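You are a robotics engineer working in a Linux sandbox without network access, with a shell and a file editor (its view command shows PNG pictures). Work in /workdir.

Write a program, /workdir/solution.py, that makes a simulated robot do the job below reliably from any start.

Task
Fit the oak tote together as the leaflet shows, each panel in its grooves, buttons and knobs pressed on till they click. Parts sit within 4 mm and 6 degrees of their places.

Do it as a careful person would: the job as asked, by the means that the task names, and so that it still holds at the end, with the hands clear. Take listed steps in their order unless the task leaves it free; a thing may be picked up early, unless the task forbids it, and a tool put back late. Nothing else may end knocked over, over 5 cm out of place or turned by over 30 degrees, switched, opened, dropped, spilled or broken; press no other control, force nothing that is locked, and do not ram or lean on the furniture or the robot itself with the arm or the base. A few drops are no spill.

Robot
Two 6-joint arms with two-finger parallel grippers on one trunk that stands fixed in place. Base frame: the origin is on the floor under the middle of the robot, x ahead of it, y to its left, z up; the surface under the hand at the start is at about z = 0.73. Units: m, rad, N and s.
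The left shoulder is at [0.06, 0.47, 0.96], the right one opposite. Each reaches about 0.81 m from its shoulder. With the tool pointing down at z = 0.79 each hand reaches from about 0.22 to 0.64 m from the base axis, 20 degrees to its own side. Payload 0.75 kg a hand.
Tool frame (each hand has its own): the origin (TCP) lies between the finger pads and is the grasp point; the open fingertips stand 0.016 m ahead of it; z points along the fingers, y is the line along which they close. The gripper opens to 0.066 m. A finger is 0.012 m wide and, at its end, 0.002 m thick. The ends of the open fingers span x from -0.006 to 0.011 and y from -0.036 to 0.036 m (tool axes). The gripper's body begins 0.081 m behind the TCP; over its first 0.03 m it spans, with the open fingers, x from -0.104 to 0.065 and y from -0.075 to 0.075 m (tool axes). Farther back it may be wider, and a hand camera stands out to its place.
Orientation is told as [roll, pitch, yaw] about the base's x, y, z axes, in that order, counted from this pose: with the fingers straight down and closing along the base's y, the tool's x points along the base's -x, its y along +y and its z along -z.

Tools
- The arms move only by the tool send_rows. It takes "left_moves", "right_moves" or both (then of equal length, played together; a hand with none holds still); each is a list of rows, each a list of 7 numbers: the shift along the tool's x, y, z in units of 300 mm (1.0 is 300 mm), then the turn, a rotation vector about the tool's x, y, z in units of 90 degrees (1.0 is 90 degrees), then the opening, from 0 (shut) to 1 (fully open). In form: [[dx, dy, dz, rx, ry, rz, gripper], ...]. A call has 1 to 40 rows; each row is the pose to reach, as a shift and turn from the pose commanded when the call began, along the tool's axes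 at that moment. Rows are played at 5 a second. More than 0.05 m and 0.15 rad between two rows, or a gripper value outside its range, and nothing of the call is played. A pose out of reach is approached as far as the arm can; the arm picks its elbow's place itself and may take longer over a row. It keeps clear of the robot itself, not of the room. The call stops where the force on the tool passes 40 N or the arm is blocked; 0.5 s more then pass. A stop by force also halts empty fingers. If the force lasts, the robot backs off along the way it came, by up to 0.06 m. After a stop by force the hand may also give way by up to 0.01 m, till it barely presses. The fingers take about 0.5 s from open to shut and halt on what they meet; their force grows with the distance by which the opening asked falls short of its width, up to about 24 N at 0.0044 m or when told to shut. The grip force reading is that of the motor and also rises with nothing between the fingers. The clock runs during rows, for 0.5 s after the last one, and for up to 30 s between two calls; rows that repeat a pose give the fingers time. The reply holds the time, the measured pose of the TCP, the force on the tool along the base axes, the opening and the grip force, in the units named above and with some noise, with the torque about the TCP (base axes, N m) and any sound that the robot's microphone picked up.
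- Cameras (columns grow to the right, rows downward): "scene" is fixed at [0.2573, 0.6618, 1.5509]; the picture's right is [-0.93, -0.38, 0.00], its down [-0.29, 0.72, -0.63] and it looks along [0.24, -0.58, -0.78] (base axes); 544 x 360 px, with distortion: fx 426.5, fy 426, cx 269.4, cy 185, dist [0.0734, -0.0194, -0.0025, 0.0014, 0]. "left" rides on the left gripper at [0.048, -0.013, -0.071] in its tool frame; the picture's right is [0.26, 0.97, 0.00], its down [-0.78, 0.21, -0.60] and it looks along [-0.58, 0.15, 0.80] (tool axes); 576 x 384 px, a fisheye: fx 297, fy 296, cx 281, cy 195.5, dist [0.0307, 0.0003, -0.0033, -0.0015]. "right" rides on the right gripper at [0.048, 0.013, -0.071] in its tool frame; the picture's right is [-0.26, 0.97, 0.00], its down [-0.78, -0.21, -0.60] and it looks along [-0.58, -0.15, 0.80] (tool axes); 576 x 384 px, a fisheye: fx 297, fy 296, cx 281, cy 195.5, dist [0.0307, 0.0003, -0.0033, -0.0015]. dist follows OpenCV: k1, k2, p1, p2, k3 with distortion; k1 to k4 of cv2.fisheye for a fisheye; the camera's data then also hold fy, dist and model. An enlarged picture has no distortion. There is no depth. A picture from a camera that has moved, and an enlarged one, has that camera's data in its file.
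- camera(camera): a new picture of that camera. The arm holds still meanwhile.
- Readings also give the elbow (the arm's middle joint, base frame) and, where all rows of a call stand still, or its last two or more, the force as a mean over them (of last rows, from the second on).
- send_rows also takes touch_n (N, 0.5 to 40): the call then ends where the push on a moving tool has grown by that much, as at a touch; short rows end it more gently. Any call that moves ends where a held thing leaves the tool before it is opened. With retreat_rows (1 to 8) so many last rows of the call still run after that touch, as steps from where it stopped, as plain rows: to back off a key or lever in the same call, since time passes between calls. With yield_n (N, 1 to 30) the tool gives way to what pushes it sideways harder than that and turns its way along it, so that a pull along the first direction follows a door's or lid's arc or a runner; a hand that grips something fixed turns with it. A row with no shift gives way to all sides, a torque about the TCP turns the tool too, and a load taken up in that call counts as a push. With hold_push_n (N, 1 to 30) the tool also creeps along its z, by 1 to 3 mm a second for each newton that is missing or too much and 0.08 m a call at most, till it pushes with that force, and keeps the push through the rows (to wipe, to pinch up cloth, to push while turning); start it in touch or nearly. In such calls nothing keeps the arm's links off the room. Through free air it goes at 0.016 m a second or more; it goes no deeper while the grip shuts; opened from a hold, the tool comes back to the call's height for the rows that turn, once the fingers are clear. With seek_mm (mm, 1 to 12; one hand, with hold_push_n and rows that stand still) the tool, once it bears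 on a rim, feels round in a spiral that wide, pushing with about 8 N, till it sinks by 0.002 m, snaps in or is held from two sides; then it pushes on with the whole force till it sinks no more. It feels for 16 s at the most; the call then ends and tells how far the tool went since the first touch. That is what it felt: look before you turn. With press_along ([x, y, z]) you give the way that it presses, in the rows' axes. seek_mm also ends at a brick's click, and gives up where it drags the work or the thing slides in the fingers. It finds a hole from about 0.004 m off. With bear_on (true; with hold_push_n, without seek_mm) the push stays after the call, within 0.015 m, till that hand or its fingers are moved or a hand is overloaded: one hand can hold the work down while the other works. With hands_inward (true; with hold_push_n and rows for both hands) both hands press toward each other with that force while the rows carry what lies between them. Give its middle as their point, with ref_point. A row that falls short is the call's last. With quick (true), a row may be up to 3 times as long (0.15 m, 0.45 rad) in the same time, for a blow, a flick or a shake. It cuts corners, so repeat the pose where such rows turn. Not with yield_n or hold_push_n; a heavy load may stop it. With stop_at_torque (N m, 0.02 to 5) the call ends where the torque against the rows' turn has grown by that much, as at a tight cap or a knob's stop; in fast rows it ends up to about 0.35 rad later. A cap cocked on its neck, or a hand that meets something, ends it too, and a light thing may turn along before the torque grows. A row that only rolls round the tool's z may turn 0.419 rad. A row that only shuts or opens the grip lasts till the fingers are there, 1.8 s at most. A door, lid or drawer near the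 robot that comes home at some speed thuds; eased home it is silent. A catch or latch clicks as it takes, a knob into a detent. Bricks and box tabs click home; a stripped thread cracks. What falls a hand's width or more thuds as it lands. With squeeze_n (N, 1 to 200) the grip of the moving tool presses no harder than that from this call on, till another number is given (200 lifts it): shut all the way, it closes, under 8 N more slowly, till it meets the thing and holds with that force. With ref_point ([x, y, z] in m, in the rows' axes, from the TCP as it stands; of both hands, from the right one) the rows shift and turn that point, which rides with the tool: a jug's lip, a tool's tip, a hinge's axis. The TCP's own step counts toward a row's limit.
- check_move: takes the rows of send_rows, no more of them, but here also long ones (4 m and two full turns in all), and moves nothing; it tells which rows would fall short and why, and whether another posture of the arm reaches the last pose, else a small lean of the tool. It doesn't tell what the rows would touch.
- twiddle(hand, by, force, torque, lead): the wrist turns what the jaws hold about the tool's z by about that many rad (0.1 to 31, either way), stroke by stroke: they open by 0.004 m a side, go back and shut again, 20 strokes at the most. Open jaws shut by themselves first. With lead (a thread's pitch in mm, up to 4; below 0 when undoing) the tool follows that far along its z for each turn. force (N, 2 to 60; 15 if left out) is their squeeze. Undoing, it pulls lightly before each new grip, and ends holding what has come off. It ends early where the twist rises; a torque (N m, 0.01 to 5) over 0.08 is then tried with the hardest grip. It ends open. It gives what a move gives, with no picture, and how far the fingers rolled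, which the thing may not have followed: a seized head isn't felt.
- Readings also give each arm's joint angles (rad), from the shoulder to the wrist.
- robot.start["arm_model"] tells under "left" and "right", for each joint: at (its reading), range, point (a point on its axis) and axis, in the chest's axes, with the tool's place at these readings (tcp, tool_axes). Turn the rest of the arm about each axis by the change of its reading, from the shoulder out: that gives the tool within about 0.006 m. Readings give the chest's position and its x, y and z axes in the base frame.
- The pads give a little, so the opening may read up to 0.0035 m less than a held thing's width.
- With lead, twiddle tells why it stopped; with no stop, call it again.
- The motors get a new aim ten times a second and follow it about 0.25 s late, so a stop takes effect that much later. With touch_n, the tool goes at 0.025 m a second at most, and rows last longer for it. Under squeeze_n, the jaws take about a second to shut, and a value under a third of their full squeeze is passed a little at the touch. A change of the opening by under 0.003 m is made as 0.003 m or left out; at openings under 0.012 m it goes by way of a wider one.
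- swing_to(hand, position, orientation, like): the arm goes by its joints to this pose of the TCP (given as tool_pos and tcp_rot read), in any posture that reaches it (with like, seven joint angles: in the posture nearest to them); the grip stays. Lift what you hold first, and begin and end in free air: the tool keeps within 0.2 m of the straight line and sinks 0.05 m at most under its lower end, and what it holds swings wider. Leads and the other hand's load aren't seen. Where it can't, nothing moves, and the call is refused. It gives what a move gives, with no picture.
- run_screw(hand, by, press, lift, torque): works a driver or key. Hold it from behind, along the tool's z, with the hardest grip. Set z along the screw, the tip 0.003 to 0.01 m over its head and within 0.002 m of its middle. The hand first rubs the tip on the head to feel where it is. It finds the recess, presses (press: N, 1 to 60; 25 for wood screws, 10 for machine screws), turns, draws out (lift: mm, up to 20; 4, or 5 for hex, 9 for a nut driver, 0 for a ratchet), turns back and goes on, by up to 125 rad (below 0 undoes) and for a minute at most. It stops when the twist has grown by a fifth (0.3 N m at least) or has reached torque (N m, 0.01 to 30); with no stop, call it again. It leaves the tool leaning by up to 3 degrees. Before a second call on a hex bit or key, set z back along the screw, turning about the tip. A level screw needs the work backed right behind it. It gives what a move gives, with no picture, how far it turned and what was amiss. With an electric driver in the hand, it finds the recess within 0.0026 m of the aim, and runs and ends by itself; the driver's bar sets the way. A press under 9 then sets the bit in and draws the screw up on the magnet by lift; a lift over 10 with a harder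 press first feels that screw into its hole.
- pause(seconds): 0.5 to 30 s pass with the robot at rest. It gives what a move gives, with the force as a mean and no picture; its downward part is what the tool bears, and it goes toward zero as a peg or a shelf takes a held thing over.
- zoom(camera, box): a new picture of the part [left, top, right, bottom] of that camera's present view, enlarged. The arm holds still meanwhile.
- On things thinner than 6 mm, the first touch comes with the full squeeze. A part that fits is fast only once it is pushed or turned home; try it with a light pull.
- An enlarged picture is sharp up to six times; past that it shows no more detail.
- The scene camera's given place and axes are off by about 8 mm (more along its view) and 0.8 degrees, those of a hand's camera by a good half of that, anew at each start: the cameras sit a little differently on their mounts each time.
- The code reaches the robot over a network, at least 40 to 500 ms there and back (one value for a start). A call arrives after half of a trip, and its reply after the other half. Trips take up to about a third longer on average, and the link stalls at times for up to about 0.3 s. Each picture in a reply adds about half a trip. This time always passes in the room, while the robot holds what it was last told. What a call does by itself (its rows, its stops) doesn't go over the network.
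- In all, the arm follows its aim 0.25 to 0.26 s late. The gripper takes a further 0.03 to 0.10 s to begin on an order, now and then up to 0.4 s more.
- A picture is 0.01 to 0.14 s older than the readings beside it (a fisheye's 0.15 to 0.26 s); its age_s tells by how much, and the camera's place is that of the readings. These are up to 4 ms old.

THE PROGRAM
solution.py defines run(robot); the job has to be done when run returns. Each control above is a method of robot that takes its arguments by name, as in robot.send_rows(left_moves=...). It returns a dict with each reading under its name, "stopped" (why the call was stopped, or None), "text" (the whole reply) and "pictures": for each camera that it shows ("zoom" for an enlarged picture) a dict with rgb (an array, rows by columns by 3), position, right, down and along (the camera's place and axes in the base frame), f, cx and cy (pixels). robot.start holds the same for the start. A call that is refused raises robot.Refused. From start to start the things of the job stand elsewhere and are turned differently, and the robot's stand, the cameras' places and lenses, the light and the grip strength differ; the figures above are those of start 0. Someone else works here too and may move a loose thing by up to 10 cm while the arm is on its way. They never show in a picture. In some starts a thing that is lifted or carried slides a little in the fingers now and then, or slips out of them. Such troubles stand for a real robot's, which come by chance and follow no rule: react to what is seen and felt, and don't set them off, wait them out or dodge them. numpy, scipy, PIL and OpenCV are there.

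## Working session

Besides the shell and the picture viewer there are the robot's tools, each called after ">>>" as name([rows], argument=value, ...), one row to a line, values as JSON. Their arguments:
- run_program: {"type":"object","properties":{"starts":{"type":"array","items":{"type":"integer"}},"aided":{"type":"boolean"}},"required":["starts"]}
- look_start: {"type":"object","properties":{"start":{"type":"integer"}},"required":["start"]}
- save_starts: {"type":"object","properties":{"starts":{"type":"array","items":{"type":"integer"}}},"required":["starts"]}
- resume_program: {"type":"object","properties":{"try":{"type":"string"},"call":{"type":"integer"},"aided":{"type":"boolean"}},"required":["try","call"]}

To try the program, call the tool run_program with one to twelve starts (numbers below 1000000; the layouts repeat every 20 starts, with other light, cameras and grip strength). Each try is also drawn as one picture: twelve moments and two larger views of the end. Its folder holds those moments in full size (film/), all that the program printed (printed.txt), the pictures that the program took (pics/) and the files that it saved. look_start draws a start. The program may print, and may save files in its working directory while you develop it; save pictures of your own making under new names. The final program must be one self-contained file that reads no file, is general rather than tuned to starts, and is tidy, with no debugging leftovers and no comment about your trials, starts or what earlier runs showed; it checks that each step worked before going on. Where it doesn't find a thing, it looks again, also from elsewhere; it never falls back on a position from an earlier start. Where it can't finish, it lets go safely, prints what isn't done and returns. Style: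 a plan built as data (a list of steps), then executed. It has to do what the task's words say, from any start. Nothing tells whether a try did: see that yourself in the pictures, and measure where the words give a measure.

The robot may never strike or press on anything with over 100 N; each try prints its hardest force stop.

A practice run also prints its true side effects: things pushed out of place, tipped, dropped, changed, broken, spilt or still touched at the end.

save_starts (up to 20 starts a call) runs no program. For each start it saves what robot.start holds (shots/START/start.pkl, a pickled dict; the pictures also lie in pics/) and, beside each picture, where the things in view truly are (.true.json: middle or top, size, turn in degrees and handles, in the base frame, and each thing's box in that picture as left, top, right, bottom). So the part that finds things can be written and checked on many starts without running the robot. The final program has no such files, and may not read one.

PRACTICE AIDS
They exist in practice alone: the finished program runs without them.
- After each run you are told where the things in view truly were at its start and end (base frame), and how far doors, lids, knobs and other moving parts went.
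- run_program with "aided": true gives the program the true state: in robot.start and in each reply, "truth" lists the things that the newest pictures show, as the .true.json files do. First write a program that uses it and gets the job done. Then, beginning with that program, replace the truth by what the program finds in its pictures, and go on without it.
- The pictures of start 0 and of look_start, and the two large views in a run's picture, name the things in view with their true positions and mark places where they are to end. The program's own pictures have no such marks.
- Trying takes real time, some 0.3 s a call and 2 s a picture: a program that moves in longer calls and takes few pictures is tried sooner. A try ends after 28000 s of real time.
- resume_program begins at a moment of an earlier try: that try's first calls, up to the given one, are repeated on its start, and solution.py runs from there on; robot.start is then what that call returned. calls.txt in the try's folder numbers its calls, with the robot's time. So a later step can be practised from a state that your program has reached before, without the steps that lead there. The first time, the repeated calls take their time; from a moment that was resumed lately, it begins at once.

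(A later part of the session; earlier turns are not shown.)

>>> run_program(starts=[94,83,101,104,105,108,109,112,116,119])

```text
start 94: the program ran to its end; ended at 2249 s after 1077 calls; force stops 0; side effects: none; picture: runs/039_start94/film.png
truly, at the start (base frame, m): corner post middle [0.485, 0.332, 0.787], turned 103.0 degrees; corner post middle [0.683, 0.207, 0.747], turned -73.0 degrees; corner post middle [0.306, 0.312, 0.787], turned 78.0 degrees; corner post middle [0.349, 0.082, 0.787], turned -26.0 degrees; tall post middle [0.52, 0.225, 0.835], turned -90.0 degrees; tall post middle [0.52, 0.291, 0.835], turned -90.0 degrees; ply panel middle [0.335, -0.23, 0.778], turned -90.0 degrees; ply panel middle [0.381, -0.23, 0.778], turned -90.0 degrees; ply panel middle [0.427, -0.23, 0.778], turned -90.0 degrees; ply panel middle [0.473, -0.23, 0.778], turned -90.0 degrees; ply panel middle [0.519, -0.23, 0.778], turned -90.0 degrees; ply panel middle [0.565, -0.23, 0.778], turned -90.0 degrees; carrying bar middle [0.297, -0.028, 0.749], turned -79.0 degrees; red button middle [0.606, 0.386, 0.748], turned -141.0 degrees; red button middle [0.592, 0.089, 0.748], turned 173.0 degrees; red button middle [0.602, 0.293, 0.748], turned 9.0 degrees
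truly, at the end (base frame, m): corner post middle [0.537, 0.127, 0.791], turned -180.0 degrees; corner post middle [0.422, -0.106, 0.791], turned -1.0 degrees; corner post middle [0.421, 0.127, 0.791], turned -89.0 degrees; corner post middle [0.538, -0.106, 0.791], turned 91.0 degrees; tall post middle [0.421, 0.01, 0.835], turned -90.0 degrees; tall post middle [0.537, 0.011, 0.835], turned -90.0 degrees; ply panel middle [0.421, -0.048, 0.794], turned 90.0 degrees; ply panel middle [0.48, -0.106, 0.794], turned 0.0 degrees; ply panel middle [0.479, 0.127, 0.794], turned 0.0 degrees; ply panel middle [0.537, 0.07, 0.794], turned -90.0 degrees; ply panel middle [0.421, 0.069, 0.794], turned -90.0 degrees; ply panel middle [0.537, -0.048, 0.794], turned -90.0 degrees; carrying bar middle [0.479, 0.011, 0.909], turned 180.0 degrees; red button middle [0.422, -0.106, 0.84], turned -165.0 degrees; red button middle [0.538, -0.106, 0.84], turned -46.0 degrees; red button middle [0.421, 0.127, 0.84], turned 160.0 degrees
DONE [1077 t2249 cpu477 m398] [0]

start 83: the program ran to its end; ended at 1889 s after 967 calls; force stops 0; side effects: none; picture: runs/039_start83/film.png
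truly, at the start (base frame, m): corner post middle [0.366, -0.27, 0.787], turned -29.0 degrees; corner post middle [0.347, -0.05, 0.752], turned -16.0 degrees; corner post middle [0.606, -0.094, 0.787], turned -8.0 degrees; corner post middle [0.545, 0.186, 0.787], turned -72.0 degrees; tall post middle [0.52, 0.025, 0.835], turned -90.0 degrees; tall post middle [0.52, 0.091, 0.835], turned -90.0 degrees; ply panel middle [0.335, -0.43, 0.778], turned -90.0 degrees; ply panel middle [0.381, -0.43, 0.778], turned -90.0 degrees; ply panel middle [0.427, -0.43, 0.778], turned -90.0 degrees; ply panel middle [0.473, -0.43, 0.778], turned -90.0 degrees; ply panel middle [0.519, -0.43, 0.778], turned -90.0 degrees; ply panel middle [0.565, -0.43, 0.778], turned -90.0 degrees; carrying bar middle [0.255, -0.076, 0.743], turned -89.0 degrees; red button middle [0.285, 0.14, 0.748], turned -174.0 degrees; red button middle [0.605, 0.072, 0.748], turned 90.0 degrees; red button middle [0.463, 0.218, 0.745], turned 152.0 degrees
truly, at the end (base frame, m): corner post middle [0.536, -0.079, 0.791], turned -179.0 degrees; corner post middle [0.42, -0.311, 0.791], turned 0.0 degrees; corner post middle [0.536, -0.311, 0.791], turned 90.0 degrees; corner post middle [0.421, -0.079, 0.791], turned -90.0 degrees; tall post middle [0.536, -0.196, 0.835], turned -90.0 degrees; tall post middle [0.42, -0.195, 0.835], turned -91.0 degrees; ply panel middle [0.478, -0.311, 0.794], turned 0.0 degrees; ply panel middle [0.478, -0.08, 0.794], turned 0.0 degrees; ply panel middle [0.42, -0.253, 0.794], turned 90.0 degrees; ply panel middle [0.42, -0.138, 0.794], turned 89.0 degrees; ply panel middle [0.536, -0.253, 0.794], turned 90.0 degrees; ply panel middle [0.537, -0.137, 0.794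], turned 90.0 degrees; carrying bar middle [0.478, -0.195, 0.909], turned 0.0 degrees; red button middle [0.536, -0.079, 0.84], turned 172.0 degrees; red button middle [0.421, -0.079, 0.84], turned 76.0 degrees; red button middle [0.536, -0.311, 0.84], turned 100.0 degrees
DONE [967 t1889 cpu341 m394] [1]

start 101: the program ran to its end; ended at 1997 s after 1018 calls; force stops 0; side effects: none; picture: runs/039_start101/film.png
truly, at the start (base frame, m): corner post middle [0.571, 0.217, 0.787], turned -99.0 degrees; corner post middle [0.44, 0.457, 0.754], turned 147.0 degrees; corner post middle [0.629, 0.241, 0.787], turned -39.0 degrees; corner post middle [0.271, 0.362, 0.778], turned -55.0 degrees; tall post middle [0.52, 0.225, 0.835], turned -90.0 degrees; tall post middle [0.52, 0.291, 0.835], turned -90.0 degrees; ply panel middle [0.335, -0.23, 0.778], turned -90.0 degrees; ply panel middle [0.381, -0.23, 0.778], turned -90.0 degrees; ply panel middle [0.427, -0.23, 0.778], turned -90.0 degrees; ply panel middle [0.473, -0.23, 0.778], turned -90.0 degrees; ply panel middle [0.519, -0.23, 0.778], turned -90.0 degrees; ply panel middle [0.565, -0.23, 0.778], turned -90.0 degrees; carrying bar middle [0.342, -0.07, 0.749], turned 112.0 degrees; red button middle [0.409, 0.186, 0.748], turned -28.0 degrees; red button middle [0.303, 0.288, 0.748], turned 88.0 degrees; red button middle [0.605, 0.359, 0.748], turned 87.0 degrees
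truly, at the end (base frame, m): corner post middle [0.538, 0.126, 0.791], turned -178.0 degrees; corner post middle [0.538, -0.106, 0.791], turned 90.0 degrees; corner post middle [0.421, 0.127, 0.791], turned -90.0 degrees; corner post middle [0.422, -0.106, 0.791], turned 0.0 degrees; tall post middle [0.422, 0.01, 0.835], turned -89.0 degrees; tall post middle [0.538, 0.011, 0.835], turned -89.0 degrees; ply panel middle [0.479, -0.106, 0.794], turned 0.0 degrees; ply panel middle [0.479, 0.126, 0.794], turned -1.0 degrees; ply panel middle [0.538, -0.048, 0.794], turned -90.0 degrees; ply panel middle [0.538, 0.069, 0.794], turned -90.0 degrees; ply panel middle [0.422, -0.048, 0.794], turned -90.0 degrees; ply panel middle [0.421, 0.069, 0.794], turned -90.0 degrees; carrying bar middle [0.479, 0.01, 0.909], turned -180.0 degrees; red button middle [0.538, -0.106, 0.84], turned 75.0 degrees; red button middle [0.421, 0.127, 0.84], turned -133.0 degrees; red button middle [0.422, -0.106, 0.84], turned 1.0 degrees
DONE [1018 t1997 cpu353 m385] [1]

start 104: the program ran to its end; ended at 2265 s after 1072 calls; force stops 0; side effects: none; picture: runs/039_start104/film.png
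truly, at the start (base frame, m): corner post middle [0.317, 0.307, 0.778], turned 13.0 degrees; corner post middle [0.501, 0.375, 0.778], turned -146.0 degrees; corner post middle [0.361, 0.107, 0.787], turned -21.0 degrees; corner post middle [0.32, 0.185, 0.778], turned -156.0 degrees; tall post middle [0.57, 0.175, 0.835], turned -90.0 degrees; tall post middle [0.57, 0.241, 0.835], turned -90.0 degrees; ply panel middle [0.385, -0.28, 0.778], turned -90.0 degrees; ply panel middle [0.431, -0.28, 0.778], turned -90.0 degrees; ply panel middle [0.477, -0.28, 0.778], turned -90.0 degrees; ply panel middle [0.523, -0.28, 0.778], turned -90.0 degrees; ply panel middle [0.569, -0.28, 0.778], turned -90.0 degrees; ply panel middle [0.615, -0.28, 0.778], turned -90.0 degrees; carrying bar middle [0.363, -0.087, 0.749], turned -72.0 degrees; red button middle [0.638, 0.379, 0.739], turned 179.0 degrees; red button middle [0.64, 0.148, 0.748], turned 150.0 degrees; red button middle [0.664, 0.228, 0.748], turned -21.0 degrees
truly, at the end (base frame, m): corner post middle [0.471, -0.156, 0.791], turned 0.0 degrees; corner post middle [0.587, 0.076, 0.791], turned 178.0 degrees; corner post middle [0.587, -0.156, 0.791], turned 90.0 degrees; corner post middle [0.471, 0.076, 0.791], turned -90.0 degrees; tall post middle [0.587, -0.04, 0.835], turned 90.0 degrees; tall post middle [0.472, -0.04, 0.835], turned -90.0 degrees; ply panel middle [0.587, 0.018, 0.794], turned 90.0 degrees; ply panel middle [0.471, 0.019, 0.794], turned -90.0 degrees; ply panel middle [0.587, -0.098, 0.794], turned -90.0 degrees; ply panel middle [0.471, -0.098, 0.794], turned -90.0 degrees; ply panel middle [0.529, 0.077, 0.794], turned 0.0 degrees; ply panel middle [0.529, -0.156, 0.794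], turned -179.0 degrees; carrying bar middle [0.529, -0.04, 0.909], turned 0.0 degrees; red button middle [0.471, 0.076, 0.84], turned -124.0 degrees; red button middle [0.587, -0.156, 0.84], turned 121.0 degrees; red button middle [0.471, -0.156, 0.84], turned -151.0 degrees
DONE [1072 t2265 cpu373 m395] [2]

start 105: the program ran to its end; ended at 2546 s after 1072 calls; force stops 0; side effects: none; picture: runs/039_start105/film.png
truly, at the start (base frame, m): corner post middle [0.589, 0.283, 0.787], turned 93.0 degrees; corner post middle [0.565, 0.34, 0.787], turned -167.0 degrees; corner post middle [0.517, 0.345, 0.787], turned -104.0 degrees; corner post middle [0.314, 0.216, 0.778], turned 100.0 degrees; tall post middle [0.57, 0.175, 0.835], turned -90.0 degrees; tall post middle [0.57, 0.241, 0.835], turned -90.0 degrees; ply panel middle [0.385, -0.28, 0.778], turned -90.0 degrees; ply panel middle [0.431, -0.28, 0.778], turned -90.0 degrees; ply panel middle [0.477, -0.28, 0.778], turned -90.0 degrees; ply panel middle [0.523, -0.28, 0.778], turned -90.0 degrees; ply panel middle [0.569, -0.28, 0.778], turned -90.0 degrees; ply panel middle [0.615, -0.28, 0.778], turned -90.0 degrees; carrying bar middle [0.371, -0.023, 0.749], turned 39.0 degrees; red button middle [0.317, 0.313, 0.744], turned -145.0 degrees; red button middle [0.44, 0.377, 0.739], turned -118.0 degrees; red button middle [0.346, 0.379, 0.739], turned -165.0 degrees
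truly, at the end (base frame, m): corner post middle [0.588, -0.156, 0.791], turned 90.0 degrees; corner post middle [0.471, -0.156, 0.791], turned 0.0 degrees; corner post middle [0.472, 0.076, 0.791], turned -90.0 degrees; corner post middle [0.588, 0.076, 0.791], turned -180.0 degrees; tall post middle [0.588, -0.04, 0.835], turned 89.0 degrees; tall post middle [0.472, -0.04, 0.835], turned -90.0 degrees; ply panel middle [0.588, -0.098, 0.794], turned 90.0 degrees; ply panel middle [0.588, 0.018, 0.794], turned -90.0 degrees; ply panel middle [0.472, 0.018, 0.794], turned -90.0 degrees; ply panel middle [0.471, -0.099, 0.794], turned -90.0 degrees; ply panel middle [0.529, 0.076, 0.794], turned 0.0 degrees; ply panel middle [0.529, -0.157, 0.794], turned 180.0 degrees; carrying bar middle [0.529, -0.04, 0.909], turned 0.0 degrees; red button middle [0.588, 0.076, 0.84], turned 22.0 degrees; red button middle [0.472, 0.076, 0.84], turned -71.0 degrees; red button middle [0.471, -0.156, 0.84], turned 44.0 degrees
DONE [1072 t2546 cpu392 m359] [4]

start 108: the program ran to its end; ended at 2457 s after 1049 calls; force stops 0; side effects: none; picture: runs/039_start108/film.png
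truly, at the start (base frame, m): corner post middle [0.629, 0.278, 0.787], turned -24.0 degrees; corner post middle [0.31, 0.328, 0.778], turned -103.0 degrees; corner post middle [0.324, 0.024, 0.787], turned -139.0 degrees; corner post middle [0.607, -0.048, 0.787], turned 32.0 degrees; tall post middle [0.52, 0.125, 0.835], turned -90.0 degrees; tall post middle [0.52, 0.191, 0.835], turned -90.0 degrees; ply panel middle [0.335, -0.33, 0.778], turned -90.0 degrees; ply panel middle [0.381, -0.33, 0.778], turned -90.0 degrees; ply panel middle [0.427, -0.33, 0.778], turned -90.0 degrees; ply panel middle [0.473, -0.33, 0.778], turned -90.0 degrees; ply panel middle [0.519, -0.33, 0.778], turned -90.0 degrees; ply panel middle [0.565, -0.33, 0.778], turned -90.0 degrees; carrying bar middle [0.344, -0.152, 0.749], turned 70.0 degrees; red button middle [0.623, 0.202, 0.748], turned 133.0 degrees; red button middle [0.415, 0.077, 0.748], turned 177.0 degrees; red button middle [0.618, 0.056, 0.748], turned -110.0 degrees
truly, at the end (base frame, m): corner post middle [0.421, -0.206, 0.791], turned 0.0 degrees; corner post middle [0.538, 0.026, 0.791], turned -179.0 degrees; corner post middle [0.422, 0.026, 0.791], turned -90.0 degrees; corner post middle [0.537, -0.206, 0.791], turned 89.0 degrees; tall post middle [0.422, -0.09, 0.835], turned -91.0 degrees; tall post middle [0.538, -0.09, 0.835], turned -89.0 degrees; ply panel middle [0.479, -0.206, 0.794], turned 0.0 degrees; ply panel middle [0.422, -0.149, 0.794], turned -91.0 degrees; ply panel middle [0.479, 0.026, 0.794], turned 180.0 degrees; ply panel middle [0.538, -0.032, 0.794], turned -90.0 degrees; ply panel middle [0.538, -0.149, 0.794], turned -90.0 degrees; ply panel middle [0.422, -0.032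, 0.794], turned 90.0 degrees; carrying bar middle [0.479, -0.09, 0.909], turned -180.0 degrees; red button middle [0.538, 0.026, 0.84], turned 132.0 degrees; red button middle [0.422, 0.026, 0.84], turned -167.0 degrees; red button middle [0.537, -0.206, 0.84], turned -106.0 degrees
DONE [1049 t2457 cpu362 m369] [0]

start 109: the program ran to its end; ended at 2387 s after 990 calls; force stops 0; side effects: none; picture: runs/039_start109/film.png
truly, at the start (base frame, m): corner post middle [0.572, 0.402, 0.787], turned -74.0 degrees; corner post middle [0.637, 0.265, 0.787], turned 155.0 degrees; corner post middle [0.294, 0.423, 0.778], turned -4.0 degrees; corner post middle [0.58, 0.29, 0.787], turned -45.0 degrees; tall post middle [0.52, 0.225, 0.835], turned -90.0 degrees; tall post middle [0.52, 0.291, 0.835], turned -90.0 degrees; ply panel middle [0.335, -0.23, 0.778], turned -90.0 degrees; ply panel middle [0.381, -0.23, 0.778], turned -90.0 degrees; ply panel middle [0.427, -0.23, 0.778], turned -90.0 degrees; ply panel middle [0.473, -0.23, 0.778], turned -90.0 degrees; ply panel middle [0.519, -0.23, 0.778], turned -90.0 degrees; ply panel middle [0.565, -0.23, 0.778], turned -90.0 degrees; carrying bar middle [0.349, -0.08, 0.749], turned 80.0 degrees; red button middle [0.288, 0.336, 0.748], turned -148.0 degrees; red button middle [0.476, 0.364, 0.748], turned 139.0 degrees; red button middle [0.309, 0.12, 0.748], turned 169.0 degrees
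truly, at the end (base frame, m): corner post middle [0.537, -0.106, 0.791], turned 91.0 degrees; corner post middle [0.421, -0.106, 0.791], turned -1.0 degrees; corner post middle [0.538, 0.126, 0.791], turned -178.0 degrees; corner post middle [0.421, 0.126, 0.791], turned -89.0 degrees; tall post middle [0.421, 0.01, 0.835], turned -90.0 degrees; tall post middle [0.537, 0.01, 0.835], turned -90.0 degrees; ply panel middle [0.479, 0.126, 0.794], turned 0.0 degrees; ply panel middle [0.479, -0.106, 0.794], turned 0.0 degrees; ply panel middle [0.538, 0.068, 0.794], turned -91.0 degrees; ply panel middle [0.537, -0.049, 0.794], turned -90.0 degrees; ply panel middle [0.421, -0.048, 0.794], turned -90.0 degrees; ply panel middle [0.421, 0.068, 0.794], turned -90.0 degrees; carrying bar middle [0.479, 0.01, 0.909], turned 0.0 degrees; red button middle [0.421, -0.106, 0.84], turned -72.0 degrees; red button middle [0.537, -0.106, 0.84], turned 14.0 degrees; red button middle [0.538, 0.126, 0.84], turned 93.0 degrees
DONE [990 t2387 cpu419 m404] [1]

start 112: the program ran to its end; ended at 2381 s after 1158 calls; force stops 0; side effects: none; picture: runs/039_start112/film.png
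truly, at the start (base frame, m): corner post middle [0.415, 0.393, 0.748], turned 11.0 degrees; corner post middle [0.452, 0.329, 0.752], turned 142.0 degrees; corner post middle [0.636, -0.028, 0.787], turned 1.0 degrees; corner post middle [0.638, 0.178, 0.787], turned 128.0 degrees; tall post middle [0.57, 0.175, 0.835], turned -90.0 degrees; tall post middle [0.57, 0.241, 0.835], turned -90.0 degrees; ply panel middle [0.385, -0.28, 0.778], turned -90.0 degrees; ply panel middle [0.431, -0.28, 0.778], turned -90.0 degrees; ply panel middle [0.477, -0.28, 0.778], turned -90.0 degrees; ply panel middle [0.523, -0.28, 0.778], turned -90.0 degrees; ply panel middle [0.569, -0.28, 0.778], turned -90.0 degrees; ply panel middle [0.615, -0.28, 0.778], turned -90.0 degrees; carrying bar middle [0.415, 0.066, 0.749], turned -82.0 degrees; red button middle [0.677, 0.238, 0.748], turned -3.0 degrees; red button middle [0.317, 0.063, 0.744], turned 27.0 degrees; red button middle [0.484, 0.28, 0.748], turned -4.0 degrees
truly, at the end (base frame, m): corner post middle [0.472, 0.076, 0.791], turned -90.0 degrees; corner post middle [0.472, -0.156, 0.791], turned 0.0 degrees; corner post middle [0.588, -0.156, 0.791], turned 89.0 degrees; corner post middle [0.588, 0.076, 0.791], turned -180.0 degrees; tall post middle [0.588, -0.04, 0.835], turned 90.0 degrees; tall post middle [0.472, -0.04, 0.835], turned -90.0 degrees; ply panel middle [0.588, -0.098, 0.794], turned -90.0 degrees; ply panel middle [0.472, 0.018, 0.794], turned -90.0 degrees; ply panel middle [0.588, 0.018, 0.794], turned -90.0 degrees; ply panel middle [0.53, 0.076, 0.794], turned 0.0 degrees; ply panel middle [0.472, -0.099, 0.794], turned -90.0 degrees; ply panel middle [0.529, -0.156, 0.794], turned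 -180.0 degrees; carrying bar middle [0.53, -0.041, 0.909], turned -180.0 degrees; red button middle [0.472, -0.156, 0.84], turned -102.0 degrees; red button middle [0.588, 0.076, 0.84], turned 177.0 degrees; red button middle [0.472, 0.076, 0.84], turned -127.0 degrees
DONE [1158 t2381 cpu463 m374] [2]

start 116: the program ran to its end; ended at 2003 s after 968 calls; force stops 0; side effects: none; picture: runs/039_start116/film.png
truly, at the start (base frame, m): corner post middle [0.551, 0.249, 0.787], turned 60.0 degrees; corner post middle [0.453, 0.234, 0.752], turned -179.0 degrees; corner post middle [0.288, 0.181, 0.787], turned 74.0 degrees; corner post middle [0.446, 0.009, 0.767], turned 90.0 degrees; tall post middle [0.52, 0.075, 0.835], turned -90.0 degrees; tall post middle [0.52, 0.141, 0.835], turned -90.0 degrees; ply panel middle [0.335, -0.38, 0.778], turned -90.0 degrees; ply panel middle [0.381, -0.38, 0.778], turned -90.0 degrees; ply panel middle [0.427, -0.38, 0.778], turned -90.0 degrees; ply panel middle [0.473, -0.38, 0.778], turned -90.0 degrees; ply panel middle [0.519, -0.38, 0.778], turned -90.0 degrees; ply panel middle [0.565, -0.38, 0.778], turned -90.0 degrees; carrying bar middle [0.358, -0.14, 0.749], turned -92.0 degrees; red button middle [0.649, 0.082, 0.745], turned 75.0 degrees; red button middle [0.603, 0.027, 0.748], turned -180.0 degrees; red button middle [0.593, 0.138, 0.748], turned -150.0 degrees
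truly, at the end (base frame, m): corner post middle [0.422, -0.024, 0.791], turned -90.0 degrees; corner post middle [0.422, -0.256, 0.791], turned 0.0 degrees; corner post middle [0.538, -0.256, 0.791], turned 91.0 degrees; corner post middle [0.538, -0.024, 0.791], turned -180.0 degrees; tall post middle [0.538, -0.14, 0.835], turned -90.0 degrees; tall post middle [0.422, -0.14, 0.835], turned -90.0 degrees; ply panel middle [0.538, -0.082, 0.794], turned 90.0 degrees; ply panel middle [0.48, -0.257, 0.794], turned 0.0 degrees; ply panel middle [0.422, -0.199, 0.794], turned 90.0 degrees; ply panel middle [0.479, -0.024, 0.794], turned 0.0 degrees; ply panel middle [0.537, -0.198, 0.794], turned 90.0 degrees; ply panel middle [0.422, -0.083, 0.794], turned -90.0 degrees; carrying bar middle [0.479, -0.14, 0.909], turned -180.0 degrees; red button middle [0.422, -0.256, 0.84], turned 54.0 degrees; red button middle [0.538, -0.256, 0.84], turned 135.0 degrees; red button middle [0.538, -0.024, 0.84], turned -8.0 degrees
DONE [968 t2003 cpu365 m400] [3]

start 119: the program ran to its end; ended at 2158 s after 1063 calls; force stops 0; side effects: none; picture: runs/039_start119/film.png
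truly, at the start (base frame, m): corner post middle [0.633, 0.285, 0.787], turned -86.0 degrees; corner post middle [0.331, -0.032, 0.787], turned -175.0 degrees; corner post middle [0.657, 0.138, 0.787], turned 110.0 degrees; corner post middle [0.618, 0.084, 0.787], turned -143.0 degrees; tall post middle [0.57, 0.125, 0.835], turned -90.0 degrees; tall post middle [0.57, 0.191, 0.835], turned -90.0 degrees; ply panel middle [0.385, -0.33, 0.778], turned -90.0 degrees; ply panel middle [0.431, -0.33, 0.778], turned -90.0 degrees; ply panel middle [0.477, -0.33, 0.778], turned -90.0 degrees; ply panel middle [0.523, -0.33, 0.778], turned -90.0 degrees; ply panel middle [0.569, -0.33, 0.778], turned -90.0 degrees; ply panel middle [0.615, -0.33, 0.778], turned -90.0 degrees; carrying bar middle [0.321, 0.132, 0.747], turned 100.0 degrees; red button middle [0.481, 0.321, 0.744], turned 108.0 degrees; red button middle [0.663, 0.209, 0.748], turned 14.0 degrees; red button middle [0.416, 0.269, 0.748], turned 97.0 degrees
truly, at the end (base frame, m): corner post middle [0.588, -0.206, 0.791], turned 92.0 degrees; corner post middle [0.588, 0.026, 0.791], turned -180.0 degrees; corner post middle [0.472, -0.206, 0.791], turned 1.0 degrees; corner post middle [0.472, 0.026, 0.791], turned -90.0 degrees; tall post middle [0.472, -0.09, 0.835], turned -90.0 degrees; tall post middle [0.588, -0.09, 0.835], turned 90.0 degrees; ply panel middle [0.529, -0.206, 0.794], turned -1.0 degrees; ply panel middle [0.53, 0.026, 0.794], turned 180.0 degrees; ply panel middle [0.472, -0.149, 0.794], turned -90.0 degrees; ply panel middle [0.588, -0.032, 0.794], turned -90.0 degrees; ply panel middle [0.588, -0.149, 0.794], turned -90.0 degrees; ply panel middle [0.472, -0.033, 0.794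], turned -90.0 degrees; carrying bar middle [0.53, -0.09, 0.909], turned 0.0 degrees; red button middle [0.588, 0.026, 0.84], turned -11.0 degrees; red button middle [0.472, -0.206, 0.84], turned -130.0 degrees; red button middle [0.472, 0.026, 0.84], turned -69.0 degrees
DONE [1063 t2158 cpu318 m372] [1]
```

```bash
cd /workdir; grep -E "PRINT|searched|DRAG|ABANDON" runs/039_start*/out.txt | cut -c1-220; cat mk.sh; wc -l src/*.py
```

```text
runs/039_start101/out.txt:PRINT [743 t1522 cpu303 m385] near left button: the button is not where it was seen
runs/039_start101/out.txt:[752 t1540 cpu305 m385] searched {'button': 1} found [('button', array([562., 290., 747.]), 4)]
runs/039_start104/out.txt:PRINT [631 t1392 cpu258 m395] right end panel: the right hand did not get hold of the panel
runs/039_start104/out.txt:PRINT [748 t1641 cpu293 m395] far right button: the button is not where it was seen
runs/039_start104/out.txt:[758 t1668 cpu295 m395] searched {'button': 1} found [('button', array([414.,  58., 748.]), 0)]
runs/039_start105/out.txt:PRINT [633 t1565 cpu284 m359] right end panel: the right hand did not get hold of the panel
runs/039_start105/out.txt:PRINT [876 t2146 cpu354 m359] bar: the right hand was stopped: stopped in row 6 (right hand): the held thing left the tool; the commanded pose is now the measured one
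runs/039_start105/out.txt:PRINT [876 t2146 cpu354 m359] bar: the bar is not between the fingers
runs/039_start105/out.txt:[885 t2170 cpu355 m359] searched {'bar': 1} found [('bar', array([350., -12., 749.]), 0)]
runs/039_start105/out.txt:PRINT [1009 t2439 cpu384 m359] near knob: the knob has slipped in the fingers
runs/039_start109/out.txt:PRINT [114 t346 cpu138 m404] near tall post: the tall post has slipped in the fingers
runs/039_start112/out.txt:PRINT [841 t1759 cpu375 m374] near left button: the button has slipped in the fingers
runs/039_start112/out.txt:PRINT [1082 t2240 cpu446 m374] near knob: the knob is no longer where it was seen
runs/039_start112/out.txt:[1090 t2258 cpu450 m374] searched {'knob': 1} found [('knob', array([ 330., -134.,  751.]), 89)]
runs/039_start116/out.txt:PRINT [817 t1739 cpu336 m400] far knob: the knob has slipped in the fingers
runs/039_start116/out.txt:PRINT [825 t1763 cpu344 m400] far knob: the knob has slipped in the fingers
runs/039_start116/out.txt:PRINT [881 t1853 cpu355 m400] near knob: the knob is not where it was seen
runs/039_start116/out.txt:[890 t1873 cpu356 m400] searched {'knob': 1} found [('knob', array([ 548., -468.,  750.]), 2)]
runs/039_start119/out.txt:PRINT [726 t1528 cpu262 m372] far right button: the button has slipped in the fingers
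runs/039_start83/out.txt:PRINT [789 t1565 cpu308 m394] bar: the right hand did not get hold of the bar
runs/039_start94/out.txt:[100 t288 cpu170 m398] searched {'corner post': 1} found [('corner post', array([681., 204., 747.]), 91)]
#!/bin/bash
cd /workdir; cat src/*.py "$@" > solution.py; python -m py_compile solution.py; date +%T
   205 src/a_geom.py
   115 src/b_kin.py
   295 src/c_fit.py
   165 src/d_kit.py
   259 src/e_arm.py
   223 src/f_room.py
    97 src/g_find.py
   104 src/g_plan_view.py
   209 src/g_search.py
   258 src/h_plan.py
   250 src/i_hands.py
   500 src/j_job.py
  2680 total
```

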